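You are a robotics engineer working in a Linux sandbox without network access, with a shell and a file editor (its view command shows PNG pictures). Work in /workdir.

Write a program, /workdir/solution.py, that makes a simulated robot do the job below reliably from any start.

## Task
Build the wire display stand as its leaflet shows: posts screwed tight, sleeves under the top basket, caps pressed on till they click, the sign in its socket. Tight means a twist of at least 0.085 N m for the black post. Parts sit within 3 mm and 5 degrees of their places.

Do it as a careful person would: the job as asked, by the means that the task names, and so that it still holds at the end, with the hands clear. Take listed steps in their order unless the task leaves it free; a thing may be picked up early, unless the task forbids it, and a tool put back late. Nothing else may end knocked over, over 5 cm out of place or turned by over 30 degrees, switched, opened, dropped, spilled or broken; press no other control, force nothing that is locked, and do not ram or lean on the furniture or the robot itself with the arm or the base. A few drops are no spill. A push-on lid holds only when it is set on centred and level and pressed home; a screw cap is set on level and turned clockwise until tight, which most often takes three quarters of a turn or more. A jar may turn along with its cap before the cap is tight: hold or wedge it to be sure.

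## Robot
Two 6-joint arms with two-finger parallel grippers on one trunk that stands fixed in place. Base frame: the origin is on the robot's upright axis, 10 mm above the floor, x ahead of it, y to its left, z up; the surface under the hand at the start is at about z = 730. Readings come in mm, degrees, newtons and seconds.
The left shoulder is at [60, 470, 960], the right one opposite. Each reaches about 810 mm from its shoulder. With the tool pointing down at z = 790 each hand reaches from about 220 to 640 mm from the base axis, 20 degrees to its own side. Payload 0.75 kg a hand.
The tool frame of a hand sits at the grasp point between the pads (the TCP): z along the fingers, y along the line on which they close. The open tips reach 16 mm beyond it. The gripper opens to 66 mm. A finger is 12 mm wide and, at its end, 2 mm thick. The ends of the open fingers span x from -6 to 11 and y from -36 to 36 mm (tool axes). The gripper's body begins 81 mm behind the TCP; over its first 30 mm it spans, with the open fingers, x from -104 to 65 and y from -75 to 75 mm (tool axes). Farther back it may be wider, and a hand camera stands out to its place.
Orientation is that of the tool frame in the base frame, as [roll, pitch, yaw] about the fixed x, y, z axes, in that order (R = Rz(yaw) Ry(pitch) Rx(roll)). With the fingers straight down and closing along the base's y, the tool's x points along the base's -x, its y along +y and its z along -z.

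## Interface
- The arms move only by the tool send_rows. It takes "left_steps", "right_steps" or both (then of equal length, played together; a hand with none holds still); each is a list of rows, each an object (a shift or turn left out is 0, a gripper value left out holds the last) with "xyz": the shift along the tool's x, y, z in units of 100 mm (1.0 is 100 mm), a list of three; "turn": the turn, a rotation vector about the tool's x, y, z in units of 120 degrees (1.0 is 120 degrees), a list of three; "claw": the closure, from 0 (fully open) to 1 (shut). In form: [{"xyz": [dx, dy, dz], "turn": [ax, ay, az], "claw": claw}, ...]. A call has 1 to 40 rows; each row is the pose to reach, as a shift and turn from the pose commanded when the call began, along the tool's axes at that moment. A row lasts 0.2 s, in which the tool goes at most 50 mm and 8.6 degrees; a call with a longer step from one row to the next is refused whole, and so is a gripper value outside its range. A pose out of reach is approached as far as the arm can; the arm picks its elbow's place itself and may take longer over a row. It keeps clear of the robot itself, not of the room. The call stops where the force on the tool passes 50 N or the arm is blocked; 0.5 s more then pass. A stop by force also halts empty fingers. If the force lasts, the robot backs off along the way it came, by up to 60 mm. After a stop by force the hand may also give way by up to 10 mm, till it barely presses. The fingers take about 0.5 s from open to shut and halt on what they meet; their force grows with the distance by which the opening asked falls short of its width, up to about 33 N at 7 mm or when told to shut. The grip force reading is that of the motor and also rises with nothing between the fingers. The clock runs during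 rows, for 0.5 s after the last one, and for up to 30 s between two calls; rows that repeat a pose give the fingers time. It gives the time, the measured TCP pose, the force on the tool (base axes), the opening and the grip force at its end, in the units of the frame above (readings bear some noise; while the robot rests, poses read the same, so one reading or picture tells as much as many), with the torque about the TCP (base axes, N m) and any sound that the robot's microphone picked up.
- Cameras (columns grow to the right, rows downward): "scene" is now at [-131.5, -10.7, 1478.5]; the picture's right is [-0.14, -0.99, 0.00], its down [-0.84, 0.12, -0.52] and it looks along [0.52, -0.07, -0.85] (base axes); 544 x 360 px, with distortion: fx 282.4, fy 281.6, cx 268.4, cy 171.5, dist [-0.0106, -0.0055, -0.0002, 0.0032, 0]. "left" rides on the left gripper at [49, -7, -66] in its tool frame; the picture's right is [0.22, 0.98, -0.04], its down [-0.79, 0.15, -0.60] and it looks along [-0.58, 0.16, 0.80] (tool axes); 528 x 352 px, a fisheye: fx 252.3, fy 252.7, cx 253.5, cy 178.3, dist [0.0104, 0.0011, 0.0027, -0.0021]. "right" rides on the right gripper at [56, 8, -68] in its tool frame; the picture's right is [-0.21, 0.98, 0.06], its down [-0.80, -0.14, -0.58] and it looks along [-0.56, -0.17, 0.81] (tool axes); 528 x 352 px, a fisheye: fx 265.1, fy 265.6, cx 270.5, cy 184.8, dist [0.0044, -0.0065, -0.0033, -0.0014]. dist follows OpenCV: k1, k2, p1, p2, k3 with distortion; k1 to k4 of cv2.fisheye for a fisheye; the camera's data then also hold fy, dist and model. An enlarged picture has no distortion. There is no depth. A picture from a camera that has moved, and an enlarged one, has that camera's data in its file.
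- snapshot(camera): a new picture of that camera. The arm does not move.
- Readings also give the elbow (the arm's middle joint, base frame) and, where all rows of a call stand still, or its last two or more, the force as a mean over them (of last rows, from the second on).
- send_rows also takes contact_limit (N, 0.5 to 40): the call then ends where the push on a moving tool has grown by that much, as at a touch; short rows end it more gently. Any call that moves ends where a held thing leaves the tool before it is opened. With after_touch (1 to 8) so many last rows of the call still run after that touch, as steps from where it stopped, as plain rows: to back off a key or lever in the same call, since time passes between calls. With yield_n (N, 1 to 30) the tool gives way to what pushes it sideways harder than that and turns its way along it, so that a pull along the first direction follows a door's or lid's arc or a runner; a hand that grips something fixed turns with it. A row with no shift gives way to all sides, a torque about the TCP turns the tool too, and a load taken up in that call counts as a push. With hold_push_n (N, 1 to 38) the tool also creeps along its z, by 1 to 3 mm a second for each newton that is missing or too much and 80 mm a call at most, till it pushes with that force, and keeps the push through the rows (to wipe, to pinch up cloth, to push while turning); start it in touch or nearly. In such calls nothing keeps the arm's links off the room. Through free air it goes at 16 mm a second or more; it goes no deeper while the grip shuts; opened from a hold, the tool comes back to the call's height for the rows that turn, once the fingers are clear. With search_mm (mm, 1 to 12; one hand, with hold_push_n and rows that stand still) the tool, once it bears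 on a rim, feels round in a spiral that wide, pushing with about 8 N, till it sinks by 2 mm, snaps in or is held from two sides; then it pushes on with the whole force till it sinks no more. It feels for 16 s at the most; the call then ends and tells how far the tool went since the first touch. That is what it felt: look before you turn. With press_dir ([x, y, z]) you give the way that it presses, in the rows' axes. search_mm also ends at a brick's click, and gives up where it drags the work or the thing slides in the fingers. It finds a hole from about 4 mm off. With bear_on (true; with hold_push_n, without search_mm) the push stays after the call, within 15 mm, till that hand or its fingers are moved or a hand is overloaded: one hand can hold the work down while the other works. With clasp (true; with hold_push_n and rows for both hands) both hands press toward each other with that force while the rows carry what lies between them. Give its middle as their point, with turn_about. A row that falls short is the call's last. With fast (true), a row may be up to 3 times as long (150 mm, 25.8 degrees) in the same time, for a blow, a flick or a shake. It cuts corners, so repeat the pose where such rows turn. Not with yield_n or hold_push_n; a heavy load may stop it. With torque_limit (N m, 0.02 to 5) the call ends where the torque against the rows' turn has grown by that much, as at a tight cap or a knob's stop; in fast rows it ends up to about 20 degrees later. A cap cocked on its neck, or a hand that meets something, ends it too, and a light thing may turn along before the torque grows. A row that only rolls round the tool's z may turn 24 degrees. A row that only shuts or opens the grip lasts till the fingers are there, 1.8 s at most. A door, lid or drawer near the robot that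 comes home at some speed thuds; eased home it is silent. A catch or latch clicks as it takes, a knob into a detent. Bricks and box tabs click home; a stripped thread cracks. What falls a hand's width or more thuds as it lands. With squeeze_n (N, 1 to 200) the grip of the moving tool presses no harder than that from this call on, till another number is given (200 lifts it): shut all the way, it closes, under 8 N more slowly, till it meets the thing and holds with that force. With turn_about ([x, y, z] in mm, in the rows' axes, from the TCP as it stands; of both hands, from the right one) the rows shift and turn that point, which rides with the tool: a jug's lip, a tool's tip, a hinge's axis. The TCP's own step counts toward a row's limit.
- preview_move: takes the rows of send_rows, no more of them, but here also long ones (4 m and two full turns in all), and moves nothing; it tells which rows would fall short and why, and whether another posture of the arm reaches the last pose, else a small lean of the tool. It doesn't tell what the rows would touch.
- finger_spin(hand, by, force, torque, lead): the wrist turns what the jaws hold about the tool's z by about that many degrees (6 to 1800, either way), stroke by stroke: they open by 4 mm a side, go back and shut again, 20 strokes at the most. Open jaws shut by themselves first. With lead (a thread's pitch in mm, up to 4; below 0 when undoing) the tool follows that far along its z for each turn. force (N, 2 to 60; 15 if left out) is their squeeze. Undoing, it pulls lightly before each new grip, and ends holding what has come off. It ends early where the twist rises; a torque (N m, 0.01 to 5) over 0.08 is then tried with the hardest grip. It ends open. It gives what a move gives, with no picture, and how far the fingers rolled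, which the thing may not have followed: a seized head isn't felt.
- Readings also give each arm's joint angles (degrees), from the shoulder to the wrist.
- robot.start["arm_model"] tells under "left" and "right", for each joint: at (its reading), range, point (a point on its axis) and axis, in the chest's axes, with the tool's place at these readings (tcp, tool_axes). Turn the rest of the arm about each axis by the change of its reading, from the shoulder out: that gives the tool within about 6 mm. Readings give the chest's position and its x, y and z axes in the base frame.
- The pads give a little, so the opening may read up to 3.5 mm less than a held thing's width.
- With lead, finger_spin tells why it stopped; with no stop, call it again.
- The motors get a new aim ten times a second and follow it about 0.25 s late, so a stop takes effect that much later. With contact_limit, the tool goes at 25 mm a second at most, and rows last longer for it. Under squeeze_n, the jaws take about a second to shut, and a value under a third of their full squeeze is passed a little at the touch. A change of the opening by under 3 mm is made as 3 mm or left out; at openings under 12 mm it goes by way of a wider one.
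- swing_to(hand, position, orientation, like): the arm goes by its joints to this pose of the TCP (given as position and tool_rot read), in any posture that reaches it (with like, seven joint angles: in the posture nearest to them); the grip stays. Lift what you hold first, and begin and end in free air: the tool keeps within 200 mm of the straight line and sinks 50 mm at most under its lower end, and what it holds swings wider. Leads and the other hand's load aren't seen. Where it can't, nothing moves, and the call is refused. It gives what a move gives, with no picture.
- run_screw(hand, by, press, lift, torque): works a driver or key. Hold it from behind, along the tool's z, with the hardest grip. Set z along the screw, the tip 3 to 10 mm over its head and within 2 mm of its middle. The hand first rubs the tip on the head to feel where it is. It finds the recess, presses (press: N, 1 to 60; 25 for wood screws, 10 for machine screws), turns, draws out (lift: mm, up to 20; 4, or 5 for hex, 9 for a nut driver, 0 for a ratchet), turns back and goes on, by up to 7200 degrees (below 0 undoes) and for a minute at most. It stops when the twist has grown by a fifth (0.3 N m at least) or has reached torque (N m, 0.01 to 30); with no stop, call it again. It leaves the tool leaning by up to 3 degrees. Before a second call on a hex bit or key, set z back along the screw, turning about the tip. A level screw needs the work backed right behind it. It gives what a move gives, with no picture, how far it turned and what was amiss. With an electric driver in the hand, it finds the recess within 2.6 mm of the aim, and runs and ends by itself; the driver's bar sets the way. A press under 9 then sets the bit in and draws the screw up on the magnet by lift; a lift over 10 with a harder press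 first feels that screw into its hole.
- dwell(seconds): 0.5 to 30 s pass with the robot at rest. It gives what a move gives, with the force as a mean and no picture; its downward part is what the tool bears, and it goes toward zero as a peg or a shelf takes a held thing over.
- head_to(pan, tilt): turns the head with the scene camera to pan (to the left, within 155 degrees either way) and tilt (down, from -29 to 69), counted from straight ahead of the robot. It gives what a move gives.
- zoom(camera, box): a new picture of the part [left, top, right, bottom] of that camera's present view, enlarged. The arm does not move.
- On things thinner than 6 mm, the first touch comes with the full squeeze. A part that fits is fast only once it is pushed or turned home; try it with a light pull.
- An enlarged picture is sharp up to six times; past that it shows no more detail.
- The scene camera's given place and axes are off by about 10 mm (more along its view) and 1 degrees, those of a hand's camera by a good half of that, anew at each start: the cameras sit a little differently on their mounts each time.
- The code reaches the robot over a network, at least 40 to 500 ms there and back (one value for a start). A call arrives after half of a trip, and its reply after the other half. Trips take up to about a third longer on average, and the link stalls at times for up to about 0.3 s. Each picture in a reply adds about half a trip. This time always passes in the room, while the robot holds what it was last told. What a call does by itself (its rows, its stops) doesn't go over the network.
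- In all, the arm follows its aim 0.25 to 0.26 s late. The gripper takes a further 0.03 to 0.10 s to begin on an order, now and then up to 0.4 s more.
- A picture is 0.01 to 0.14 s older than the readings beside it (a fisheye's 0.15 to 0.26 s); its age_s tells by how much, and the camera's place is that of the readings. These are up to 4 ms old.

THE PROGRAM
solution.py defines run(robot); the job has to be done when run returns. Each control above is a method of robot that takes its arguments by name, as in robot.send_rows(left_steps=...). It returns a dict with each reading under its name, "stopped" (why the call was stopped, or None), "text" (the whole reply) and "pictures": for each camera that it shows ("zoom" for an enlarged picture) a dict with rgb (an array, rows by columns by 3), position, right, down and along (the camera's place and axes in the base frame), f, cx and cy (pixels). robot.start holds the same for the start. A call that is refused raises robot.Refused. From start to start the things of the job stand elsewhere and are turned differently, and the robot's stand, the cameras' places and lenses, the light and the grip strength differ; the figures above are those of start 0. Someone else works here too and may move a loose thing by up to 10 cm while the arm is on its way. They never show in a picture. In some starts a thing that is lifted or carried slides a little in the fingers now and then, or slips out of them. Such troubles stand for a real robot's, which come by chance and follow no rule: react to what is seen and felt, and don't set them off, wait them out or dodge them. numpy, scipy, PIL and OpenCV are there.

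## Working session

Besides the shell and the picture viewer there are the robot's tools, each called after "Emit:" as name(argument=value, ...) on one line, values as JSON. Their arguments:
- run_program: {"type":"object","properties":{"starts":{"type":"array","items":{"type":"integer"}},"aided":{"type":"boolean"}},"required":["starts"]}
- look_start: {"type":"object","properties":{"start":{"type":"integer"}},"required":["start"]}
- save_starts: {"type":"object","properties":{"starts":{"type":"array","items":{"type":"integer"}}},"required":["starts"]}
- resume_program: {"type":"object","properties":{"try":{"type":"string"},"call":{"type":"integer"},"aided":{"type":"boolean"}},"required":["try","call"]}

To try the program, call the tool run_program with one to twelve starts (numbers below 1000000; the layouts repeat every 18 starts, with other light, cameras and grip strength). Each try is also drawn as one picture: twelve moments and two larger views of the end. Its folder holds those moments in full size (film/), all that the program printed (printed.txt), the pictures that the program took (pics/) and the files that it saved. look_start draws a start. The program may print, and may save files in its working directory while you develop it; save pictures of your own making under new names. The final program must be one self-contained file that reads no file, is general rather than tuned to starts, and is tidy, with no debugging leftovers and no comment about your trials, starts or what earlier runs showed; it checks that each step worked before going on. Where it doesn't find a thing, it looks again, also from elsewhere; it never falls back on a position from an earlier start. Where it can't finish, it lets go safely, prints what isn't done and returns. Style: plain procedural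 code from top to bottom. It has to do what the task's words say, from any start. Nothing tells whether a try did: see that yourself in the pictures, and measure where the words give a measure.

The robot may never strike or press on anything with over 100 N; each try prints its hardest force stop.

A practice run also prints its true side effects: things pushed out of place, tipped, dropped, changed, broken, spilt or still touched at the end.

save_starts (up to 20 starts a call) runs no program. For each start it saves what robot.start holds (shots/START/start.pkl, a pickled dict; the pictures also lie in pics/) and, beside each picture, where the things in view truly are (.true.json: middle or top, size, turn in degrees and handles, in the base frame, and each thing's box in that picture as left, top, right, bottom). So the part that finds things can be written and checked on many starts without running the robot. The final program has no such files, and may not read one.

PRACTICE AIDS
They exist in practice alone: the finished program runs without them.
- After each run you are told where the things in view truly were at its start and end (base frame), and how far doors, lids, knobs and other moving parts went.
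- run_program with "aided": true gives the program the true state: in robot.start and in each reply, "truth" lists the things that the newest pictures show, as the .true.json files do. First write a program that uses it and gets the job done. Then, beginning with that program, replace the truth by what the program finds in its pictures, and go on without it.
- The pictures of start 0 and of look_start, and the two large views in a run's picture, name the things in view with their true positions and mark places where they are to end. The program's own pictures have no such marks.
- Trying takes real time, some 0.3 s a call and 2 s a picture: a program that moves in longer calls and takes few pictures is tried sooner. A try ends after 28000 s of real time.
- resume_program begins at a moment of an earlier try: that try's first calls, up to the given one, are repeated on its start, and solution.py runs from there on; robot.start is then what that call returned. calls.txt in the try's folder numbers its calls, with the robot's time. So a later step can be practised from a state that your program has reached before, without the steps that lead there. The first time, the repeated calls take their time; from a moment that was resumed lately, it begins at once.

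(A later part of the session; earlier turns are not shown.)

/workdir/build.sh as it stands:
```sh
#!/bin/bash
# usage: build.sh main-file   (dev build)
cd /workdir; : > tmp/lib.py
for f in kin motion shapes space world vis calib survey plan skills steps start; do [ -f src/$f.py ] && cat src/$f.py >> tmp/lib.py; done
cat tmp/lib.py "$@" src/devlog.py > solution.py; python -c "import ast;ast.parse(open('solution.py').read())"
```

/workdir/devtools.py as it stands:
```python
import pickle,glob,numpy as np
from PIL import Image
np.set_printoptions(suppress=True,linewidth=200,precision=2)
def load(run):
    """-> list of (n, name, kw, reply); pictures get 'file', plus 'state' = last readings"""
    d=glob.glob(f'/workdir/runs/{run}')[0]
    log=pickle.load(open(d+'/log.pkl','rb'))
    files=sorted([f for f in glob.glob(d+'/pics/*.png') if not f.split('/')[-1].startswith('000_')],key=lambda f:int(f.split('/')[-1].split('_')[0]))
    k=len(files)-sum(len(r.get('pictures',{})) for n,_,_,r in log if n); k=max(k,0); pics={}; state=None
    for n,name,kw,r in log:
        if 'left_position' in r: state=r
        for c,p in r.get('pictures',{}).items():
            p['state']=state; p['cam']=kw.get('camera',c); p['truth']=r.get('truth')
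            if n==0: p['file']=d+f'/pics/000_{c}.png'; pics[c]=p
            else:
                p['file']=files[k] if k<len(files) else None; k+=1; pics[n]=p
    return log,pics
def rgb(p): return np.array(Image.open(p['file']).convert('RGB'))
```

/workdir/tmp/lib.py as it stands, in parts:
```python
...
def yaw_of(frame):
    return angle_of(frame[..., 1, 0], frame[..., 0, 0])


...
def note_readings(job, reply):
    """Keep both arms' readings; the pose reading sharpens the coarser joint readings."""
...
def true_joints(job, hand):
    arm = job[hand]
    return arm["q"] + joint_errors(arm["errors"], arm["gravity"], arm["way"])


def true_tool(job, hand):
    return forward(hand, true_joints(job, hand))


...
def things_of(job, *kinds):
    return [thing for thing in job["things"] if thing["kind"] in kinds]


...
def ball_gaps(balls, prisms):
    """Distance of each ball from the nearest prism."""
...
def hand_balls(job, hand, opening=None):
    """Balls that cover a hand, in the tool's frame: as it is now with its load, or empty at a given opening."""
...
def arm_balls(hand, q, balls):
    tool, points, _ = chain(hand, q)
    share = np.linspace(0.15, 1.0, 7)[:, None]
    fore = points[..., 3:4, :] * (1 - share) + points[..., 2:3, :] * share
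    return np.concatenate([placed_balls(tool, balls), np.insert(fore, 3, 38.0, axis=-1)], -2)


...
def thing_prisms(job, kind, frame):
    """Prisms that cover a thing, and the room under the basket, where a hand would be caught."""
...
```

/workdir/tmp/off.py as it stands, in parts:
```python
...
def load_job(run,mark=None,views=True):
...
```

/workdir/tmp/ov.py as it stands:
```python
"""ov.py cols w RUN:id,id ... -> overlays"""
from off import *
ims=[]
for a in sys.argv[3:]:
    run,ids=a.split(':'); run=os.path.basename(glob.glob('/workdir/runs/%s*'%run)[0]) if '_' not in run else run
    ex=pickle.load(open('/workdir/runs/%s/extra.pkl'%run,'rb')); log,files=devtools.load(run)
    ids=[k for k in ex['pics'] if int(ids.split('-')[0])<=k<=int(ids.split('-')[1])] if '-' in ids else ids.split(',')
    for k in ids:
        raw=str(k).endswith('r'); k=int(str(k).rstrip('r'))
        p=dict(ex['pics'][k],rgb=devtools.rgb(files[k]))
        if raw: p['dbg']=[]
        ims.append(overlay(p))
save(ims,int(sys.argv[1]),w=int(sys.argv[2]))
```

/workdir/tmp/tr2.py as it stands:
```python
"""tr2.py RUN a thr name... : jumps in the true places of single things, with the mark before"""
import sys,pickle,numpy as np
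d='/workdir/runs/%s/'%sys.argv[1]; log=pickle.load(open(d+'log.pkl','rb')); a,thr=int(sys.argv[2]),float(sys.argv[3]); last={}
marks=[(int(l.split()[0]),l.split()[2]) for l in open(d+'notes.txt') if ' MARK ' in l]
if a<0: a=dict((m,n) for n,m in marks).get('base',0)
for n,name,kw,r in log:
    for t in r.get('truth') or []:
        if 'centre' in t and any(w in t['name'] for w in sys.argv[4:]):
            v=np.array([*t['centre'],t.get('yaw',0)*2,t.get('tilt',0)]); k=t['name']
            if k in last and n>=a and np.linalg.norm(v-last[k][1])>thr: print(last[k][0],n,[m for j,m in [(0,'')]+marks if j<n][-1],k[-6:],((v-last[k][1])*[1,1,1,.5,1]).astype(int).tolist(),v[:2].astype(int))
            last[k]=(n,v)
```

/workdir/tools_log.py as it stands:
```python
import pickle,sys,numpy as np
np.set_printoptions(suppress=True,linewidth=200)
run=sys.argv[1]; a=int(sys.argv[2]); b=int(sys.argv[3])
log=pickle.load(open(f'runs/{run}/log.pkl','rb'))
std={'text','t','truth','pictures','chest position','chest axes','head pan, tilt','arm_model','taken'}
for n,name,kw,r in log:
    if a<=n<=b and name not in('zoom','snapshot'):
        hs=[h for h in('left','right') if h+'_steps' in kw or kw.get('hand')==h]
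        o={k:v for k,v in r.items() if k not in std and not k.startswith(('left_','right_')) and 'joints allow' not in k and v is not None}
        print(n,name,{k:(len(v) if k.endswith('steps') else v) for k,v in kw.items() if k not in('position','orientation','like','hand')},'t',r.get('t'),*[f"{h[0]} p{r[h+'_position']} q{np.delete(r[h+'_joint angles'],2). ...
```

Emit:
run_program(starts=[158,163,169,170,171,172,173,174,175,176,177,178], aided=true)

```text
start 158: the program ran to its end; ended at 2693 s after 1610 calls; force stops 0; side effects: none; picture: runs/049_start158/film.png
truly, at the start (base frame, mm): stand base middle [620.0, 67.0, 776.0], turned -92.0 degrees; top basket middle [452.0, 80.0, 755.0], turned -96.0 degrees; price sign middle [584.0, -141.0, 785.0], turned -83.0 degrees; black post middle [484.0, 317.0, 821.0], turned 78.0 degrees; black post middle [537.0, 306.0, 821.0], turned 78.0 degrees; black post middle [590.0, 294.0, 821.0], turned 78.0 degrees; black post middle [644.0, 283.0, 821.0], turned 78.0 degrees; hold tag middle [322.0, -793.0, 904.0], turned -92.0 degrees; price block middle [472.0, 692.0, 764.0], turned -49.0 degrees; ink pad lid middle [499.0, -719.0, 917.0], turned to -0.0 degrees (shut 0.0, open 175.0); ink pad middle [499.0, -719.0, 909.0], turned 130.0 degrees; rubber stamp middle [505.0, -903.0, 942.0], turned -106.0 degrees; red tray middle [461.0, 561.0, 749.0], turned -117.0 degrees; folded orange t-shirt middle [697.0, 549.0, 773.0]; desk lamp middle [524.0, -414.0, 1131.0], turned -108.0 degrees; folded orange t-shirt middle [701.0, 557.0, 753.0]
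truly, at the end (base frame, mm): stand base middle [429.0, 33.0, 776.0], turned -102.0 degrees; top basket middle [429.0, 32.0, 913.0], turned -102.0 degrees; price sign middle [495.0, 18.0, 944.0], turned -99.0 degrees; tapered sleeve middle [465.0, -86.0, 911.0], turned -4.0 degrees; black post middle [348.0, -61.0, 875.0], turned -158.0 degrees; black post middle [394.0, 152.0, 875.0], turned -139.0 degrees; post cap middle [464.0, -86.0, 947.0], turned -91.0 degrees; black post middle [510.0, 127.0, 875.0], turned -149.0 degrees; black post middle [464.0, -86.0, 875.0], turned -174.0 degrees; desk lamp middle [524.0, -414.0, 1131.0], turned -108.0 degrees; desk lamp switch middle [578.0, -480.0, 925.0], slid to -0.0 (shut 0.0, open 2.0); post holder middle [564.0, 300.0, 759.0], turned -102.0 degrees; red tray middle [461.0, 561.0, 749.0], turned -117.0 degrees; cork parts board middle [504.0, -147.0, 752.0], turned -84.0 degrees
truly, parts that move: ink pad lid turns from 0 (shut) to 175 (open) degrees: -0 at the start, -0 to -0 on the way, -0 at the end; desk lamp switch slides from 0 (shut) to 2 (open) mm: -0 at the start, -0 to -0 on the way, -0 at the end
DONE []
real 3175 s, cpu 195 s

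start 163: the program ran to its end; ended at 2108 s after 1549 calls; force stops 0; side effects: none; picture: runs/049_start163/film.png
truly, at the start (base frame, mm): stand base middle [626.0, 73.0, 767.0], turned -102.0 degrees; top basket middle [462.0, 99.0, 746.0], turned -101.0 degrees; price sign middle [552.0, -181.0, 776.0], turned -109.0 degrees; tapered sleeve middle [440.0, -232.0, 747.0], turned 57.0 degrees; tapered sleeve middle [702.0, -142.0, 747.0], turned -108.0 degrees; tapered sleeve middle [358.0, -43.0, 747.0], turned -133.0 degrees; black post middle [454.0, 291.0, 811.0], turned -5.0 degrees; post cap middle [513.0, -205.0, 746.0], turned -127.0 degrees; black post middle [505.0, 308.0, 811.0], turned 137.0 degrees; post cap middle [517.0, -164.0, 746.0], turned -52.0 degrees; black post middle [555.0, 325.0, 811.0], turned -111.0 degrees; post cap middle [347.0, -237.0, 743.0], turned 103.0 degrees; black post middle [606.0, 342.0, 811.0], turned 62.0 degrees; post cap middle [361.0, -202.0, 743.0], turned 51.0 degrees; cork parts board middle [477.0, -154.0, 744.0], turned -109.0 degrees; post holder middle [530.0, 316.0, 750.0], turned -71.0 degrees
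truly, at the end (base frame, mm): stand base middle [425.0, 51.0, 767.0], turned -109.0 degrees; top basket middle [424.0, 51.0, 901.0], turned -109.0 degrees; price sign middle [486.0, 31.0, 932.0], turned 71.0 degrees; tapered sleeve middle [514.0, 133.0, 899.0], turned -110.0 degrees; black post middle [514.0, 133.0, 864.0], turned -46.0 degrees; post cap middle [445.0, -69.0, 935.0], turned -66.0 degrees; black post middle [404.0, 171.0, 864.0], turned 110.0 degrees; post cap middle [335.0, -32.0, 935.0], turned -31.0 degrees; black post middle [335.0, -32.0, 864.0], turned 173.0 degrees; post cap middle [514.0, 133.0, 935.0], turned 124.0 degrees; black post middle [445.0, -69.0, 864.0], turned -4.0 degrees; post cap middle [404.0, 171.0, 935.0], turned -73.0 degrees; post holder middle [530.0, 316.0, 750.0], turned -71.0 degrees; red tray middle [422.0, 506.0, 740.0], turned -77.0 degrees; desk lamp middle [591.0, -442.0, 1123.0], turned -106.0 degrees; cork parts board middle [479.0, -155.0, 744.0], turned -110.0 degrees
truly, parts that move: ink pad lid turns from 0 (shut) to 175 (open) degrees: -0 at the start, -0 to -0 on the way, -0 at the end; desk lamp switch slides from 0 (shut) to 2 (open) mm: -0 at the start, -0 to -0 on the way, -0 at the end
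Setback: the cap is not where it was.
DONE []
real 2728 s, cpu 195 s

start 169: the program ran to its end; ended at 3491 s after 2378 calls; force stops 0; side effects: none; picture: runs/049_start169/film.png
truly, at the start (base frame, mm): stand base middle [601.0, 92.0, 778.0], turned -78.0 degrees; top basket middle [435.0, 39.0, 757.0], turned -86.0 degrees; price sign middle [539.0, -153.0, 785.0], turned -83.0 degrees; tapered sleeve middle [504.0, -241.0, 758.0], turned 87.0 degrees; tapered sleeve middle [653.0, -181.0, 758.0], turned -116.0 degrees; tapered sleeve middle [496.0, -191.0, 762.0], turned 28.0 degrees; tapered sleeve middle [590.0, -168.0, 760.0], turned 6.0 degrees; black post middle [382.0, 280.0, 820.0], turned -169.0 degrees; post cap middle [416.0, -146.0, 757.0], turned 98.0 degrees; black post middle [433.0, 291.0, 820.0], turned -35.0 degrees; post cap middle [607.0, -90.0, 754.0], turned 64.0 degrees; black post middle [484.0, 301.0, 820.0], turned 51.0 degrees; post cap middle [336.0, -159.0, 754.0], turned -94.0 degrees; black post middle [534.0, 312.0, 820.0], turned -102.0 degrees; post cap middle [433.0, -230.0, 754.0], turned 136.0 degrees; cork parts board middle [475.0, -152.0, 754.0], turned -85.0 degrees
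truly, at the end (base frame, mm): stand base middle [415.0, 45.0, 778.0], turned -102.0 degrees; top basket middle [415.0, 44.0, 907.0], turned -102.0 degrees; price sign middle [574.0, -151.0, 760.0], turned -85.0 degrees; post cap middle [381.0, 158.0, 940.0], turned 7.0 degrees; black post middle [491.0, 135.0, 871.0], turned 176.0 degrees; post cap middle [449.0, -68.0, 940.0], turned 104.0 degrees; black post middle [381.0, 158.0, 871.0], turned -88.0 degrees; post cap middle [491.0, 135.0, 940.0], turned -75.0 degrees; black post middle [449.0, -68.0, 871.0], turned 84.0 degrees; post cap middle [338.0, -45.0, 940.0], turned 125.0 degrees; post holder middle [458.0, 296.0, 761.0], turned -78.0 degrees; red tray middle [367.0, 482.0, 752.0], turned -88.0 degrees; desk lamp middle [574.0, -458.0, 1134.0], turned -50.0 degrees; cork parts board middle [475.0, -152.0, 754.0], turned -85.0 degrees; desk lamp switch middle [659.0, -448.0, 928.0], slid to -0.0 (shut 0.0, open 2.0); price block middle [394.0, 645.0, 767.0], turned -34.0 degrees
truly, parts that move: desk lamp switch slides from 0 (shut) to 2 (open) mm: -0 at the start, -0 to -0 on the way, -0 at the end; ink pad lid turns from 0 (shut) to 175 (open) degrees: -0 at the start, -0 to -0 on the way, -0 at the end
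Setback: the sign is not where it was.
Setback: the sign is nowhere to be seen.
Setback: the sign is nowhere to be seen.
Setback: the sign is nowhere to be seen.
Setback: the sign is nowhere to be seen.
Setback: the sign is nowhere to be seen.
undone: fit the sign []
real 3832 s, cpu 303 s

start 170: the program ran to its end; ended at 483 s after 383 calls; force stops 0; side effects: none; picture: runs/049_start170/film.png
truly, at the start (base frame, mm): stand base middle [624.0, -133.0, 774.0], turned -98.0 degrees; top basket middle [451.0, -102.0, 753.0], turned -94.0 degrees; price sign middle [555.0, -322.0, 782.0], turned -98.0 degrees; tapered sleeve middle [342.0, -285.0, 754.0], turned 75.0 degrees; tapered sleeve middle [489.0, -424.0, 754.0], turned 49.0 degrees; tapered sleeve middle [653.0, -294.0, 754.0], turned 147.0 degrees; tapered sleeve middle [643.0, -354.0, 754.0], turned 114.0 degrees; black post middle [444.0, 99.0, 817.0], turned -13.0 degrees; post cap middle [562.0, -371.0, 753.0], turned -111.0 degrees; black post middle [495.0, 86.0, 817.0], turned -84.0 degrees; post cap middle [344.0, -398.0, 749.0], turned -33.0 degrees; black post middle [546.0, 74.0, 817.0], turned -103.0 degrees; post cap middle [348.0, -140.0, 749.0], turned -101.0 degrees; black post middle [597.0, 62.0, 817.0], turned 24.0 degrees; post cap middle [559.0, -432.0, 749.0], turned -43.0 degrees; cork parts board middle [479.0, -311.0, 750.0], turned -98.0 degrees
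truly, at the end (base frame, mm): stand base middle [624.0, -133.0, 774.0], turned -98.0 degrees; top basket middle [451.0, -102.0, 753.0], turned -94.0 degrees; price sign middle [555.0, -322.0, 782.0], turned -98.0 degrees; tapered sleeve middle [342.0, -285.0, 754.0], turned 75.0 degrees; tapered sleeve middle [489.0, -424.0, 754.0], turned 49.0 degrees; tapered sleeve middle [653.0, -294.0, 754.0], turned 147.0 degrees; tapered sleeve middle [643.0, -354.0, 754.0], turned 114.0 degrees; black post middle [458.0, 153.0, 817.0], turned -28.0 degrees; post cap middle [562.0, -371.0, 753.0], turned -111.0 degrees; black post middle [505.0, 128.0, 817.0], turned -84.0 degrees; post cap middle [344.0, -398.0, 749.0], turned -33.0 degrees; black post middle [550.0, 103.0, 817.0], turned -119.0 degrees; post cap middle [348.0, -140.0, 749.0], turned -101.0 degrees; black post middle [596.0, 77.0, 817.0], turned 8.0 degrees; post cap middle [559.0, -432.0, 749.0], turned -43.0 degrees; red tray middle [447.0, 385.0, 748.0], turned -81.0 degrees
Setback: there is no place for the base where the hands reach all its corners.
Setback: there is no place for the base where the hands reach all its corners.
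Setback: there is no place for the base where the hands reach all its corners.
Setback: there is no place for the base where the hands reach all its corners.
Setback: there is no place for the base where the hands reach all its corners.
Setback: there is no place for the base where the hands reach all its corners.
undone: choose the work place []
real 590 s, cpu 88 s

start 171: the program ran to its end; ended at 1742 s after 1280 calls; force stops 0; side effects: none; picture: runs/049_start171/film.png
truly, at the start (base frame, mm): stand base middle [607.0, 82.0, 779.0], turned -79.0 degrees; top basket middle [425.0, 115.0, 759.0], turned -95.0 degrees; price sign middle [528.0, -160.0, 787.0], turned -102.0 degrees; tapered sleeve middle [675.0, -158.0, 760.0], turned 15.0 degrees; tapered sleeve middle [465.0, -107.0, 763.0], turned -62.0 degrees; tapered sleeve middle [495.0, -244.0, 760.0], turned 163.0 degrees; tapered sleeve middle [473.0, -163.0, 763.0], turned -86.0 degrees; black post middle [467.0, 373.0, 822.0], turned -17.0 degrees; post cap middle [407.0, -34.0, 755.0], turned 89.0 degrees; black post middle [515.0, 352.0, 822.0], turned 132.0 degrees; post cap middle [314.0, -240.0, 755.0], turned 38.0 degrees; black post middle [563.0, 331.0, 822.0], turned -126.0 degrees; post cap middle [357.0, -231.0, 755.0], turned 128.0 degrees; black post middle [610.0, 310.0, 822.0], turned -36.0 degrees; post cap middle [318.0, -142.0, 755.0], turned -19.0 degrees; cork parts board middle [453.0, -144.0, 756.0], turned -102.0 degrees
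truly, at the end (base frame, mm): stand base middle [388.0, 56.0, 779.0], turned -104.0 degrees; top basket middle [389.0, 56.0, 909.0], turned -104.0 degrees; price sign middle [451.0, 41.0, 939.0], turned -104.0 degrees; tapered sleeve middle [418.0, -59.0, 907.0], turned -46.0 degrees; black post middle [418.0, -59.0, 873.0], turned 41.0 degrees; black post middle [358.0, 171.0, 873.0], turned -156.0 degrees; post cap middle [418.0, -59.0, 943.0], turned -54.0 degrees; black post middle [308.0, -31.0, 873.0], turned -79.0 degrees; black post middle [468.0, 144.0, 873.0], turned 40.0 degrees; desk lamp middle [557.0, -425.0, 1135.0], turned -96.0 degrees; post holder middle [539.0, 342.0, 763.0], turned -114.0 degrees; red tray middle [370.0, 559.0, 753.0], turned -101.0 degrees; cork parts board middle [455.0, -144.0, 756.0], turned -102.0 degrees; desk lamp switch middle [623.0, -480.0, 929.0], slid to -0.0 (shut 0.0, open 2.0); price block middle [409.0, 671.0, 766.0], turned -123.0 degrees
truly, parts that move: ink pad lid turns from 0 (shut) to 175 (open) degrees: -0 at the start, -0 to -0 on the way, -0 at the end; desk lamp switch slides from 0 (shut) to 2 (open) mm: -0 at the start, -0 to -0 on the way, -0 at the end
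DONE []
real 2225 s, cpu 134 s

start 172: the program ran to its end; ended at 2031 s after 1313 calls; force stops 0; side effects: none; picture: runs/049_start172/film.png
truly, at the start (base frame, mm): stand base middle [595.0, 23.0, 770.0], turned -90.0 degrees; top basket middle [415.0, 7.0, 750.0], turned -85.0 degrees; price sign middle [561.0, -214.0, 779.0], turned -81.0 degrees; tapered sleeve middle [649.0, -133.0, 751.0], turned 158.0 degrees; tapered sleeve middle [674.0, -209.0, 751.0], turned -18.0 degrees; tapered sleeve middle [545.0, -306.0, 751.0], turned 118.0 degrees; tapered sleeve middle [482.0, -253.0, 754.0], turned 50.0 degrees; black post middle [462.0, 271.0, 815.0], turned 25.0 degrees; post cap middle [444.0, -229.0, 750.0], turned 56.0 degrees; black post middle [512.0, 250.0, 815.0], turned 102.0 degrees; post cap middle [347.0, -248.0, 746.0], turned 101.0 degrees; black post middle [561.0, 230.0, 815.0], turned -110.0 degrees; post cap middle [483.0, -144.0, 746.0], turned 95.0 degrees; black post middle [611.0, 210.0, 815.0], turned 105.0 degrees; post cap middle [658.0, -256.0, 746.0], turned -144.0 degrees; cork parts board middle [497.0, -224.0, 747.0], turned -69.0 degrees
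truly, at the end (base frame, mm): stand base middle [395.0, -3.0, 770.0], turned -88.0 degrees; top basket middle [395.0, -3.0, 904.0], turned -88.0 degrees; price sign middle [459.0, -1.0, 935.0], turned -88.0 degrees; tapered sleeve middle [456.0, -108.0, 902.0], turned 91.0 degrees; black post middle [340.0, -111.0, 867.0], turned -166.0 degrees; black post middle [333.0, 102.0, 867.0], turned -81.0 degrees; black post middle [450.0, 106.0, 867.0], turned 50.0 degrees; post cap middle [456.0, -108.0, 938.0], turned 116.0 degrees; black post middle [456.0, -108.0, 867.0], turned -86.0 degrees; red tray middle [385.0, 424.0, 744.0], turned -83.0 degrees; price block middle [312.0, 513.0, 758.0], turned -114.0 degrees; cork parts board middle [499.0, -223.0, 747.0], turned -69.0 degrees; post holder middle [536.0, 240.0, 753.0], turned -112.0 degrees; folded orange t-shirt middle [568.0, 482.0, 767.0]; folded orange t-shirt middle [567.0, 491.0, 748.0]; desk lamp middle [606.0, -542.0, 1126.0], turned -105.0 degrees
DONE []
real 2515 s, cpu 151 s

start 173: the program ran to its end; ended at 2149 s after 1470 calls; force stops 0; side effects: none; picture: runs/049_start173/film.png
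truly, at the start (base frame, mm): stand base middle [605.0, 48.0, 769.0], turned -69.0 degrees; top basket middle [437.0, -24.0, 749.0], turned -80.0 degrees; price sign middle [564.0, -195.0, 777.0], turned -82.0 degrees; tapered sleeve middle [358.0, -174.0, 750.0], turned 127.0 degrees; tapered sleeve middle [556.0, -307.0, 750.0], turned 83.0 degrees; tapered sleeve middle [728.0, -229.0, 750.0], turned -113.0 degrees; tapered sleeve middle [650.0, -186.0, 750.0], turned 7.0 degrees; black post middle [487.0, 225.0, 811.0], turned -49.0 degrees; post cap middle [439.0, -318.0, 745.0], turned -118.0 degrees; black post middle [532.0, 250.0, 811.0], turned 119.0 degrees; post cap middle [650.0, -261.0, 745.0], turned -64.0 degrees; black post middle [576.0, 274.0, 811.0], turned -15.0 degrees; post cap middle [390.0, -331.0, 745.0], turned -80.0 degrees; black post middle [621.0, 299.0, 811.0], turned 42.0 degrees; post cap middle [323.0, 29.0, 745.0], turned 122.0 degrees; price block middle [351.0, 533.0, 757.0], turned -115.0 degrees
truly, at the end (base frame, mm): stand base middle [406.0, 6.0, 769.0], turned -92.0 degrees; top basket middle [406.0, 6.0, 896.0], turned -92.0 degrees; price sign middle [469.0, 3.0, 926.0], turned -92.0 degrees; tapered sleeve middle [457.0, -98.0, 894.0], turned 129.0 degrees; tapered sleeve middle [466.0, 106.0, 894.0], turned -85.0 degrees; black post middle [346.0, -94.0, 861.0], turned 172.0 degrees; black post middle [466.0, 105.0, 861.0], turned -44.0 degrees; post cap middle [457.0, -98.0, 929.0], turned -38.0 degrees; black post middle [355.0, 110.0, 861.0], turned -157.0 degrees; black post middle [457.0, -98.0, 861.0], turned -39.0 degrees; red tray middle [364.0, 431.0, 744.0], turned -98.0 degrees; price block middle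 [351.0, 533.0, 757.0], turned -115.0 degrees; cork parts board middle [489.0, -205.0, 746.0], turned -82.0 degrees; post holder middle [554.0, 262.0, 753.0], turned -61.0 degrees; folded orange t-shirt middle [519.0, 513.0, 767.0]; folded orange t-shirt middle [521.0, 521.0, 748.0]
truly, parts that move: desk lamp switch slides from 0 (shut) to 2 (open) mm: -0 at the start, -0 to -0 on the way, -0 at the end
DONE []
real 2799 s, cpu 180 s

start 174: the program ran to its end; ended at 2150 s after 1517 calls; force stops 0; side effects: none; picture: runs/049_start174/film.png
truly, at the start (base frame, mm): stand base middle [595.0, 123.0, 762.0], turned -111.0 degrees; top basket middle [408.0, 116.0, 742.0], turned -96.0 degrees; price sign middle [523.0, -126.0, 770.0], turned -104.0 degrees; tapered sleeve middle [309.0, 175.0, 743.0], turned -68.0 degrees; tapered sleeve middle [631.0, -108.0, 743.0], turned -79.0 degrees; tapered sleeve middle [334.0, -190.0, 743.0], turned 31.0 degrees; tapered sleeve middle [594.0, -81.0, 743.0], turned 68.0 degrees; black post middle [457.0, 288.0, 805.0], turned 30.0 degrees; post cap middle [473.0, -135.0, 742.0], turned -139.0 degrees; black post middle [507.0, 302.0, 805.0], turned 58.0 degrees; post cap middle [322.0, -24.0, 739.0], turned 15.0 degrees; black post middle [556.0, 316.0, 805.0], turned -82.0 degrees; post cap middle [392.0, -194.0, 739.0], turned 113.0 degrees; black post middle [605.0, 330.0, 805.0], turned 124.0 degrees; post cap middle [426.0, -55.0, 742.0], turned -15.0 degrees; cork parts board middle [449.0, -108.0, 739.0], turned -104.0 degrees
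truly, at the end (base frame, mm): stand base middle [392.0, 97.0, 762.0], turned -112.0 degrees; top basket middle [392.0, 96.0, 890.0], turned -112.0 degrees; price sign middle [450.0, 74.0, 920.0], turned -112.0 degrees; tapered sleeve middle [406.0, -19.0, 888.0], turned -71.0 degrees; black post middle [406.0, -18.0, 855.0], turned 32.0 degrees; post cap middle [406.0, -18.0, 923.0], turned -61.0 degrees; black post middle [482.0, 172.0, 855.0], turned 61.0 degrees; post cap middle [482.0, 172.0, 923.0], turned 102.0 degrees; black post middle [378.0, 213.0, 855.0], turned -62.0 degrees; post cap middle [303.0, 23.0, 923.0], turned -143.0 degrees; black post middle [303.0, 23.0, 855.0], turned 94.0 degrees; post cap middle [378.0, 213.0, 923.0], turned -45.0 degrees; desk lamp middle [466.0, -412.0, 1119.0], turned -138.0 degrees; post holder middle [530.0, 309.0, 746.0], turned -74.0 degrees; red tray middle [375.0, 565.0, 737.0], turned -78.0 degrees; cork parts board middle [450.0, -108.0, 739.0], turned -104.0 degrees
Setback: the cap is not where it was.
DONE []
real 2709 s, cpu 185 s

start 175: the program ran to its end; ended at 1881 s after 1320 calls; force stops 0; side effects: none; picture: runs/049_start175/film.png
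truly, at the start (base frame, mm): stand base middle [614.0, 131.0, 767.0], turned -88.0 degrees; top basket middle [449.0, 120.0, 746.0], turned -89.0 degrees; price sign middle [547.0, -102.0, 775.0], turned -94.0 degrees; tapered sleeve middle [658.0, -117.0, 747.0], turned 61.0 degrees; tapered sleeve middle [375.0, -113.0, 751.0], turned -173.0 degrees; tapered sleeve middle [319.0, -113.0, 747.0], turned 162.0 degrees; tapered sleeve middle [331.0, -196.0, 747.0], turned 105.0 degrees; black post middle [439.0, 400.0, 811.0], turned -174.0 degrees; post cap middle [502.0, -200.0, 742.0], turned 46.0 degrees; black post middle [484.0, 371.0, 811.0], turned 84.0 degrees; post cap middle [381.0, -170.0, 742.0], turned 165.0 degrees; black post middle [528.0, 342.0, 811.0], turned -141.0 degrees; post cap middle [440.0, -58.0, 746.0], turned 138.0 degrees; black post middle [573.0, 313.0, 811.0], turned 51.0 degrees; post cap middle [444.0, -124.0, 746.0], turned 173.0 degrees; cork parts board middle [468.0, -97.0, 743.0], turned -94.0 degrees
truly, at the end (base frame, mm): stand base middle [413.0, 195.0, 767.0], turned -94.0 degrees; top basket middle [413.0, 195.0, 900.0], turned -94.0 degrees; price sign middle [478.0, 190.0, 931.0], turned -94.0 degrees; tapered sleeve middle [478.0, 296.0, 898.0], turned -167.0 degrees; black post middle [463.0, 85.0, 863.0], turned -78.0 degrees; post cap middle [463.0, 85.0, 934.0], turned 148.0 degrees; black post middle [347.0, 93.0, 863.0], turned 158.0 degrees; post cap middle [478.0, 297.0, 934.0], turned 160.0 degrees; black post middle [478.0, 297.0, 863.0], turned -22.0 degrees; post cap middle [362.0, 305.0, 934.0], turned 136.0 degrees; black post middle [362.0, 305.0, 863.0], turned 175.0 degrees; post cap middle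 [347.0, 93.0, 934.0], turned -150.0 degrees; desk lamp middle [508.0, -428.0, 1122.0], turned -136.0 degrees; post holder middle [506.0, 356.0, 750.0], turned -123.0 degrees; red tray middle [448.0, 552.0, 741.0], turned -90.0 degrees; cork parts board middle [468.0, -97.0, 743.0], turned -94.0 degrees
truly, parts that move: ink pad lid turns from 0 (shut) to 175 (open) degrees: -0 at the start, -0 to -0 on the way, -0 at the end; desk lamp switch slides from 0 (shut) to 2 (open) mm: -0 at the start, -0 to -0 on the way, -0 at the end
DONE []
real 2421 s, cpu 174 s

start 176: the program ran to its end; ended at 2145 s after 1595 calls; force stops 0; side effects: none; picture: runs/049_start176/film.png
truly, at the start (base frame, mm): stand base middle [620.0, 67.0, 776.0], turned -92.0 degrees; top basket middle [452.0, 80.0, 755.0], turned -96.0 degrees; price sign middle [584.0, -141.0, 785.0], turned -83.0 degrees; tapered sleeve middle [345.0, -96.0, 756.0], turned -46.0 degrees; tapered sleeve middle [679.0, -179.0, 756.0], turned -23.0 degrees; tapered sleeve middle [613.0, -213.0, 756.0], turned 18.0 degrees; tapered sleeve middle [536.0, -252.0, 756.0], turned 31.0 degrees; black post middle [484.0, 317.0, 821.0], turned 78.0 degrees; post cap middle [355.0, -244.0, 751.0], turned -41.0 degrees; black post middle [537.0, 306.0, 821.0], turned 78.0 degrees; post cap middle [409.0, -175.0, 755.0], turned -123.0 degrees; black post middle [590.0, 295.0, 821.0], turned 78.0 degrees; post cap middle [622.0, -258.0, 751.0], turned 45.0 degrees; black post middle [644.0, 284.0, 821.0], turned 78.0 degrees; post cap middle [681.0, -116.0, 751.0], turned 80.0 degrees; cork parts board middle [504.0, -151.0, 752.0], turned -83.0 degrees
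truly, at the end (base frame, mm): stand base middle [434.0, 46.0, 776.0], turned -106.0 degrees; top basket middle [434.0, 47.0, 913.0], turned -106.0 degrees; price sign middle [499.0, 29.0, 944.0], turned -106.0 degrees; tapered sleeve middle [461.0, -74.0, 911.0], turned -13.0 degrees; black post middle [346.0, -42.0, 875.0], turned -158.0 degrees; black post middle [521.0, 134.0, 875.0], turned -147.0 degrees; black post middle [460.0, -75.0, 875.0], turned -158.0 degrees; desk lamp middle [524.0, -413.0, 1131.0], turned -108.0 degrees; desk lamp switch middle [578.0, -480.0, 925.0], slid to -0.0 (shut 0.0, open 2.0); post holder middle [563.0, 300.0, 759.0], turned -102.0 degrees; red tray middle [461.0, 562.0, 749.0], turned -117.0 degrees; cork parts board middle [507.0, -149.0, 752.0], turned -83.0 degrees; ink pad lid middle [499.0, -719.0, 917.0], turned to -0.0 degrees (shut 0.0, open 175.0)
truly, parts that move: desk lamp switch slides from 0 (shut) to 2 (open) mm: -0 at the start, -0 to -0 on the way, -0 at the end; ink pad lid turns from 0 (shut) to 175 (open) degrees: -0 at the start, -0 to -0 on the way, -0 at the end
Setback: the sleeve is not where it was.
DONE []
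real 2827 s, cpu 225 s

start 177: the program ran to its end; ended at 2311 s after 1577 calls; force stops 0; side effects: none; picture: runs/049_start177/film.png
truly, at the start (base frame, mm): stand base middle [601.0, 73.0, 782.0], turned -87.0 degrees; top basket middle [414.0, 76.0, 760.0], turned -96.0 degrees; price sign middle [552.0, -131.0, 790.0], turned -91.0 degrees; tapered sleeve middle [349.0, -222.0, 761.0], turned 110.0 degrees; tapered sleeve middle [460.0, -228.0, 761.0], turned -82.0 degrees; tapered sleeve middle [477.0, -80.0, 765.0], turned 117.0 degrees; tapered sleeve middle [594.0, -230.0, 761.0], turned 25.0 degrees; black post middle [438.0, 334.0, 827.0], turned -82.0 degrees; post cap middle [338.0, -128.0, 757.0], turned -159.0 degrees; black post middle [485.0, 307.0, 827.0], turned 164.0 degrees; post cap middle [392.0, -172.0, 760.0], turned 57.0 degrees; black post middle [532.0, 280.0, 827.0], turned 63.0 degrees; post cap middle [392.0, -248.0, 757.0], turned -150.0 degrees; black post middle [579.0, 252.0, 827.0], turned 105.0 degrees; post holder middle [509.0, 293.0, 764.0], turned -120.0 degrees; cork parts board middle [472.0, -130.0, 757.0], turned -91.0 degrees
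truly, at the end (base frame, mm): stand base middle [415.0, 72.0, 782.0], turned -117.0 degrees; top basket middle [415.0, 71.0, 918.0], turned -117.0 degrees; price sign middle [474.0, 40.0, 949.0], turned -117.0 degrees; tapered sleeve middle [418.0, -53.0, 916.0], turned 54.0 degrees; black post middle [418.0, -52.0, 880.0], turned 179.0 degrees; post cap middle [518.0, 141.0, 953.0], turned -132.0 degrees; black post middle [518.0, 141.0, 880.0], turned 89.0 degrees; black post middle [412.0, 196.0, 880.0], turned -18.0 degrees; black post middle [313.0, 2.0, 880.0], turned 10.0 degrees; desk lamp middle [544.0, -386.0, 1136.0], turned -131.0 degrees; desk lamp switch middle [567.0, -468.0, 930.0], slid to -0.0 (shut 0.0, open 2.0); red tray middle [333.0, 498.0, 755.0], turned -59.0 degrees; post holder middle [509.0, 293.0, 764.0], turned -120.0 degrees; cork parts board middle [474.0, -130.0, 757.0], turned -92.0 degrees; price block middle [310.0, 675.0, 761.0], turned -65.0 degrees; folded orange t-shirt middle [576.0, 598.0, 778.0]
truly, parts that move: desk lamp switch slides from 0 (shut) to 2 (open) mm: -0 at the start, -0 to -0 on the way, -0 at the end
Setback: the sleeve is not where it was.
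DONE []
real 2911 s, cpu 204 s

start 178: the program ran to its end; ended at 2400 s after 1495 calls; force stops 0; side effects: none; picture: runs/049_start178/film.png
truly, at the start (base frame, mm): stand base middle [618.0, -111.0, 774.0], turned -110.0 degrees; top basket middle [450.0, -95.0, 754.0], turned -103.0 degrees; price sign middle [529.0, -288.0, 781.0], turned -90.0 degrees; tapered sleeve middle [337.0, -140.0, 755.0], turned 176.0 degrees; tapered sleeve middle [643.0, -355.0, 755.0], turned -76.0 degrees; tapered sleeve middle [547.0, -247.0, 758.0], turned -98.0 degrees; tapered sleeve middle [440.0, -371.0, 755.0], turned 42.0 degrees; black post middle [453.0, 198.0, 816.0], turned -25.0 degrees; post cap middle [631.0, -295.0, 750.0], turned -73.0 degrees; black post middle [503.0, 194.0, 816.0], turned -84.0 degrees; post cap middle [478.0, -362.0, 750.0], turned -25.0 degrees; black post middle [554.0, 190.0, 816.0], turned 34.0 degrees; post cap middle [602.0, -319.0, 750.0], turned -121.0 degrees; black post middle [605.0, 186.0, 816.0], turned 1.0 degrees; post cap middle [326.0, -264.0, 750.0], turned 157.0 degrees; desk lamp middle [495.0, -540.0, 1130.0], turned -137.0 degrees
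truly, at the end (base frame, mm): stand base middle [403.0, 14.0, 774.0], turned -103.0 degrees; top basket middle [403.0, 14.0, 901.0], turned -103.0 degrees; price sign middle [577.0, -286.0, 747.0], turned -89.0 degrees; black post middle [325.0, -73.0, 866.0], turned 133.0 degrees; post cap middle [434.0, -99.0, 934.0], turned -81.0 degrees; black post middle [480.0, 100.0, 866.0], turned 92.0 degrees; post cap middle [372.0, 126.0, 934.0], turned 90.0 degrees; black post middle [372.0, 126.0, 866.0], turned -144.0 degrees; post cap middle [325.0, -73.0, 934.0], turned -126.0 degrees; black post middle [434.0, -99.0, 866.0], turned 139.0 degrees; post cap middle [480.0, 100.0, 934.0], turned 172.0 degrees; red tray middle [375.0, 398.0, 748.0], turned -69.0 degrees; cork parts board middle [453.0, -287.0, 751.0], turned -90.0 degrees; desk lamp middle [495.0, -540.0, 1130.0], turned -137.0 degrees; price block middle [363.0, 546.0, 763.0], turned -72.0 degrees; post holder middle [530.0, 192.0, 757.0], turned -95.0 degrees
Setback: the sign or the stand is not to be seen where it should be.
Setback: the sign cannot be handed over.
Setback: the sign cannot be handed over.
Setback: the sign cannot be handed over.
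Setback: the sign cannot be handed over.
Setback: the sign cannot be handed over.
undone: fit the sign []
real 2925 s, cpu 223 s
```

```bash
cd /workdir; ./build.sh; grep -H 'TROUBLE\|screened' runs/049_*/notes.txt | sed 's/runs.049_start//; s/.notes.txt//; s/<run_path>.Trouble://' | cut -c1-150 | uniq -f1; cd tmp; echo 169; python tr2.py 049_start169 100 4 sign | head -8 | cut -c1-200; echo 178; python tr2.py 049_start178 1300 4 sign | tail -12 | cut -c1-200; awk '$1>1375' ../runs/049_start178/notes.txt | grep -v 'fit.*bas' | cut -c1-150 | head -50
```

```text
163:1147 TROUBLE fit_part > fetch > take > take_hold > close_in  the cap is not where it was
169:1420 TROUBLE fit_part > fetch > locate  the sign is not where it was
169:1615 TROUBLE recover > search_table  the sign is nowhere to be seen
170:269 TROUBLE make_room  there is no place for the base where the hands reach all its corners
174:853 screened [ 1.08  0.56 -3.12  0.03  0.06  0.03]
174:1289 TROUBLE fit_part > fetch > take > take_hold > close_in  the cap is not where it was
176:925 TROUBLE fit_part > fetch > take > take_hold > close_in  the sleeve is not where it was
178:872 screened [-0.17 -0.36  0.16 -0.15  0.1  -0.04]
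178:1433 TROUBLE fit_part > insert > sinks > see  the sign or the stand is not to be seen where it should be
178:1446 TROUBLE fit_part > pass_on  the sign cannot be handed over
169
880 881 post2 e sign [33, 3, -24, -2, 105] [ 572 -150]
178
1429 1430 has-sign0 e sign [0, 2, -32, -1, 6] [464   0]
1433 1434 has-sign0 e sign [0, 0, -7, 0, 1] [464   0]
1436 1437 has-sign0 e sign [1, 2, 45, 0, -1] [465   2]
1437 1438 has-sign0 e sign [-12, 2, 13, 1, 2] [453   4]
1438 1439 has-sign0 e sign [-139, -117, 2, -8, 20] [ 314 -113]
1439 1440 has-sign0 e sign [0, -224, -19, 16, -3] [ 314 -337]
1482 1483 has-sign0 e sign [-12, 80, -148, 38, -4] [ 302 -258]
1483 1484 has-sign0 e sign [230, -29, 2, -34, -15] [ 532 -287]
1486 1487 has-sign0 e sign [-1, 0, -43, 0, 0] [ 531 -287]
1487 1488 has-sign0 e sign [3, 1, -5, 0, 2] [ 534 -286]
1488 1489 has-sign0 e sign [5, -1, 0, 1, 6] [ 539 -287]
1489 1490 has-sign0 e sign [38, 1, -47, 1, 81] [ 577 -286]
1376   fit 1375 cap 0.94 141 [-1.12 -1.    0.01] [-0.01 -0.25 -3.03]
1376   fit 1376 cap 0.88 102 [-0.94 -0.14 -0.08] [ 0.74  1.67 -1.94]
1376 placed cap [0.85 0.41 0.38]
1376 MARK on-cap2
1384   fit 1384 cap 0.94 117 [-0.26 -0.25 -0.  ] [-0.82  1.52  0.59]
1389 heard: snap
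1389 press 10 [ 0.18 -0.07 -0.26] [ 1.9 -1.5  8.9] True
1394   fit 1394 cap 0.93 124 [ 0.26  0.12 -0.01] [ 0.52 -0.81 -1.06]
1394 pressed [0.64 0.18 0.18]
1394 MARK cap2
1400   fit 1400 sign 0.72 320 [3.04 0.47 0.44] [-0.67  0.15 -0.28]
1404   fit 1404 sign 0.78 315 [ 0.09 -0.39 -0.2 ] [-0.06 -0.38  0.15]
1404 fetch sign 0 right 1.78 24.01
1408   fit 1408 sign 0.99 152 [-0.21  0.58 -0.06] [ 0.2  -0.34  0.18]
1411   fit 1411 sign 0.87 118 [-0.03 -0.17  0.  ] [-0.03  0.07  0.29]
1416 close in sign [-0.51 -0.47 -1.4 ]
1417 grip right sign 2.50 [0.99 0.   1.08]
1419 MARK has-sign0
1421   fit 1421 sign 0.98 47 [0.04 0.13 0.42] [ -1.81  -2.11 -20.96]
1429   fit 1428 sign 0.78 75 [ 0.08 -0.82  0.  ] [ 0.25  0.6  -2.62]
1429   fit 1429 sign 0.75 60 [0.86 0.49 0.14] [ 3.76  1.4  22.43]
1433   fit 1432 sign 0.51 43 [ 0.06  0.03 -0.  ] [ 0.03 -0.19 -0.01]
1433   fit 1433 sign 0.36 50 [ 0.18 -0.09  0.07] [-0.12  0.88  1.93]
1433   fit 1432 sign 0.51 43 [ 0.02 -0.03  0.  ] [ 0.07  0.01 -0.  ]
1433   fit 1433 sign 0.38 54 [ 0.19 -0.15  0.08] [-0.14  0.93  2.05]
1433 TROUBLE fit_part > insert > sinks > see <run_path>.Trouble: the sign or the stand is not to be seen where it should be
1445 shelf base 0.66 [ 0.39 -0.11 -0.21  0.28 -0.22  0.11]
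1446 TROUBLE fit_part > pass_on <run_path>.Trouble: the sign cannot be handed over
1453 shelf base 0.86 [ 0.09 -0.15 -0.08  0.18  0.02  0.08]
1454 TROUBLE fit_part > pass_on <run_path>.Trouble: the sign cannot be handed over
1461 shelf base 0.85 [ 0.33 -0.   -0.35 -0.19 -0.21 -0.28]
1462 TROUBLE fit_part > pass_on <run_path>.Trouble: the sign cannot be handed over
1469 shelf base 0.85 [ 0.77 -0.28 -0.12  0.05 -0.07  0.07]
1470 TROUBLE fit_part > pass_on <run_path>.Trouble: the sign cannot be handed over
1477 shelf base 0.84 [-0.13  0.05 -0.26 -0.18 -0.04 -0.15]
1478 TROUBLE fit_part > pass_on <run_path>.Trouble: the sign cannot be handed over
1482   fit 1482 sign 0.31 33 [-0.01 -0.05  0.01] [ 0.02 -0.03  0.02]
1486   fit 1486 sign 0.32 33 [-0.01 -0.01  0.  ] [-0.02 -0.02  0.02]
1492   fit 1492 sign 0.02 2 [ 0.49 -0.    0.56] [-0.   -4.23  0.03]
```

```bash
cd /workdir/tmp; python ov.py 3 420 049_start178:1411,1421,1428,1429,1432,1433; awk '$1>865 && $1<892' ../runs/049_start169/notes.txt | cut -c1-150; grep 'identify sign' ../runs/049_start169/notes.txt | head -1; cd ..; python tools_log.py 049_start169 872 884 | cut -c1-210
```

```text
872   fit 872 sleeve 0.86 222 [ 0.01 -1.76 -0.06] [ 0.47 -0.01  0.53]
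875   fit 875 sleeve 0.98 281 [0.29 1.09 0.05] [-1.17  0.54  1.53]
879 close in sleeve [-0.73 -0.5  -0.07]
880 grip right sleeve 19.00 [ 0.74 -0.   -0.02]
881 MARK has-sleeve0
883   fit 883 sleeve 0.99 175 [ 0.39  0.84 -0.04] [-0.62  0.39  0.01]
891   fit 890 sleeve 1.00 97 [-0.02 -0.03  0.  ] [-0.15  0.02  0.22]
891   fit 890 base 0.79 353 [ 0.08 -0.38 -0.21] [-0.42  0.97  0.55]
891   fit 891 sleeve 0.93 62 [ 0.27 -0.15 -0.08] [-1.08  0.31 -1.01]
891   fit 891 base 0.69 96 [-0.06  0.06 -0.03] [ 0.96  0.24 -0.44]
162 identify sign [0.66 0.68 0.9  0.9  0.9  0.8  0.61 0.02 0.25 0.51 0.21 0.14 0.88 0.74 0.11 0.17 0.46 0.37 0.13] [ 539.6  -148.97  749.91] 4.24
873 send_rows {'right_steps': 7} t 1430.7 r p[502.0,-144.9,794.7] q[38.2,47.7,66.9,-5.9,61.6,41.9] F[1.2,1.0,2.6] M[-0.18,0.13,-0.02] w37.9 g0.1 {}
874 dwell {'seconds': 0.5} t 1431.9 {}
876 send_rows {'right_steps': 5} t 1434.2 r p[500.8,-146.4,771.2] q[38.2,50.0,67.2,-6.1,59.6,42.2] F[-3.4,-2.6,2.8] M[-0.1,0.22,-0.02] w37.9 g0.0 {}
877 send_rows {'right_steps': 1} t 1435.1 r p[504.2,-143.3,774.8] q[38.2,50.0,66.5,-6.1,59.4,41.9] F[-3.7,-2.5,-2.2] M[0.1,-0.19,0.06] w37.9 g0.1 {}
878 send_rows {'right_steps': 1} t 1436.1 r p[501.3,-145.7,771.2] q[38.2,50.0,67.2,-6.1,59.3,41.8] F[7.9,6.8,-1.2] M[-0.14,0.1,-0.02] w37.9 g0.0 {}
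879 send_rows {'right_steps': 1} t 1437.1 r p[503.4,-143.5,773.7] q[38.2,50.0,66.7,-6.0,59.3,41.5] F[-2.6,-2.7,-2.7] M[0.07,-0.18,0.02] w37.9 g0.1 {}
880 send_rows {'right_steps': 1, 'squeeze_n': 200} t 1438.6 r p[503.8,-143.1,774.0] q[38.2,50.0,66.7,-6.0,59.2,41.5] F[5.1,4.2,0.1] M[-0.15,0.18,-0.06] w19.0 g32.8 {}
881 send_rows {'right_steps': 10} t 1441.5 r p[503.8,-142.1,832.2] q[38.3,44.9,64.6,-5.5,66.4,40.4] F[0.3,0.6,-4.8] M[0.13,-0.24,0.03] w19.0 g32.8 {}
882 dwell {'seconds': 0.5} t 1442.7 {}
884 swing_to {} t 1444.6 r p[528.0,-125.8,979.4] q[39.1,41.0,44.0,-8.1,83.5,21.3] F[1.0,1.0,-4.2] M[0.16,-0.06,0.04] w19.0 g33.2 {}
```

View /workdir/tmp/s.png

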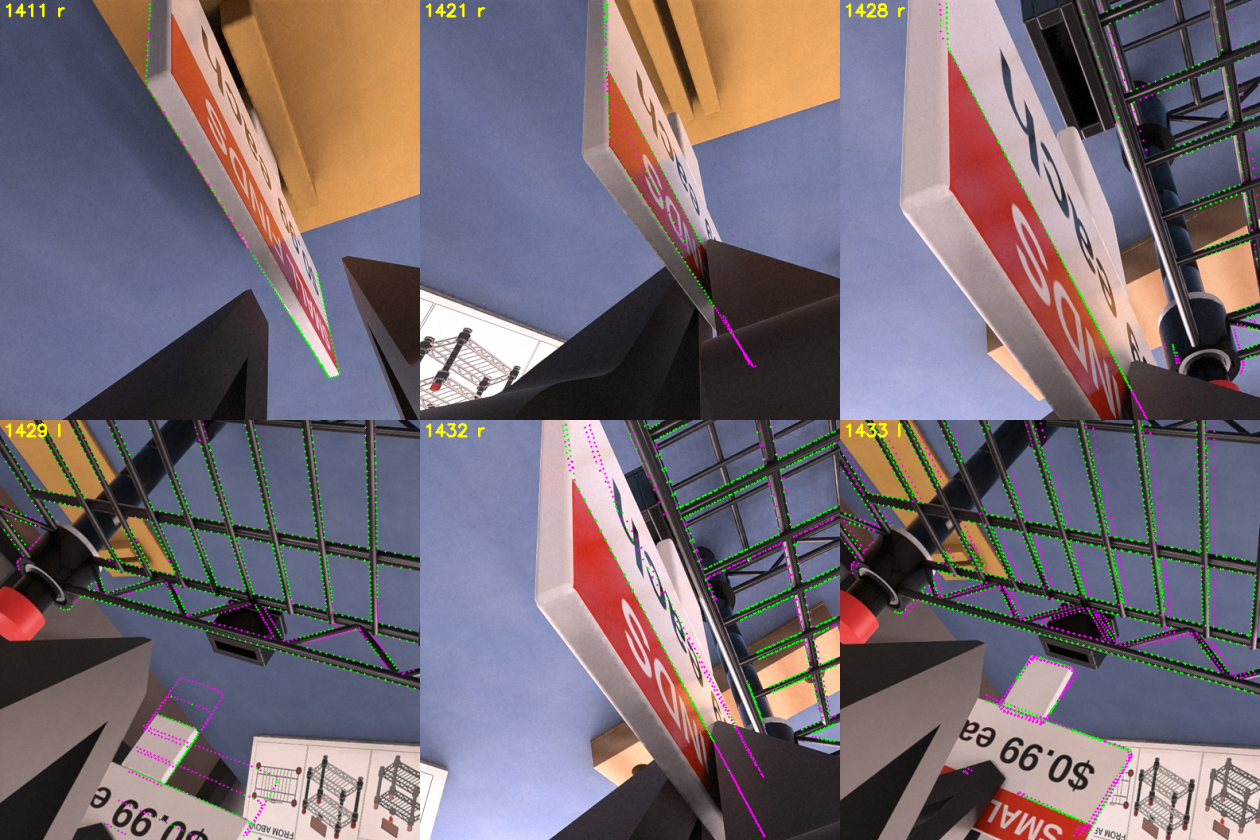

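```bash
cd /workdir/tmp; cat > u11.py <<'E'
from off import *
job=load_job('049_start169','post2',False)
sign=things_of(job,'sign')[0]; print(sign['pose'][:3,3],yaw_of(sign['pose']),sign['pose'][:3,2],'table',job['table'])
last=None
for k,name,kw,r in job['log']:
    t=[(t['centre'],t.get('tilt')) for t in r.get('truth') or [] if 'price sign' in t['name']]
    if 'left_position' in r: note_readings(job,r)
    if t and t!=last and k<900: print(k,name,t); last=t
    if 873<=k<=881 and 'left_position' in r:
        b=arm_balls('right',true_joints(job,'right'),hand_balls(job,'right')); g=ball_gaps(b,thing_prisms(job,'sign',sign['pose'])); print('   ',k,len(t),'gap %.1f'%g.min(),g.argmin(),b[g.argmin()],true_tool(job,'right')[:3,3],true_tool(job,'right')[:3,1])
E
python u11.py | tail -32; ls ../runs/049_start169/pics | awk -F_ '$1>=870 && $1<=884' | tr '\n' ' '; python ov.py 3 420 049_start169:872,875,883; grep -v '  fit' ../runs/049_start169/notes.txt | awk '$1>160 && $1<330' | grep 'board\|move\|MARK' | cut -c1-150
```

```text
[ 539.21 -148.63  750.15] -82.09655218387375 [0.07 0.01 1.  ] table 746.9664013981803
0 start [([539.0, -153.0, 785.0], 5)]
    873 1 gap 16.8 8 [ 507.47 -107.47  821.94    9.  ] [ 503.01 -136.69  796.38] [-0.    1.   -0.01]
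    874 1 gap 16.3 10 [ 508.01 -101.51  837.22   13.  ] [ 502.85 -137.02  794.57] [-0.    1.   -0.01]
    876 1 gap 11.7 12 [506.67 -98.1  835.3   18.  ] [ 501.78 -138.17  772.85] [-0.    1.   -0.02]
    877 1 gap 9.9 10 [510.01 -99.7  819.35  13.  ] [ 505.19 -135.04  776.52] [-0.01  1.   -0.01]
    878 1 gap 11.8 12 [506.74 -97.5  835.45  18.  ] [ 502.32 -137.44  772.88] [-0.01  1.   -0.02]
    879 1 gap 10.8 10 [509.06 -99.9  818.19  13.  ] [ 504.37 -135.31  775.41] [-0.01  1.   -0.01]
880 send_rows [([539.0, -153.0, 785.0], 6)]
    880 1 gap 11.0 10 [ 509.48 -109.02  818.65   13.  ] [ 504.75 -134.92  775.72] [-0.01  1.   -0.01]
881 send_rows [([572.0, -150.0, 761.0], 111)]
    881 1 gap 25.5 2 [ 506.52 -122.15  828.2     4.  ] [ 504.91 -134.14  834.09] [-0.02  1.   -0.01]
871_zoom.json 871_zoom.png 875_zoom.json 875_zoom.png 248 fixture moved (array([ 85.08, 204.86]), 120) [-55.02   1.14   0.     0.     0.   161.82]
258 MARK check
258 MARK place
287 MARK park
287 MARK uncover
```

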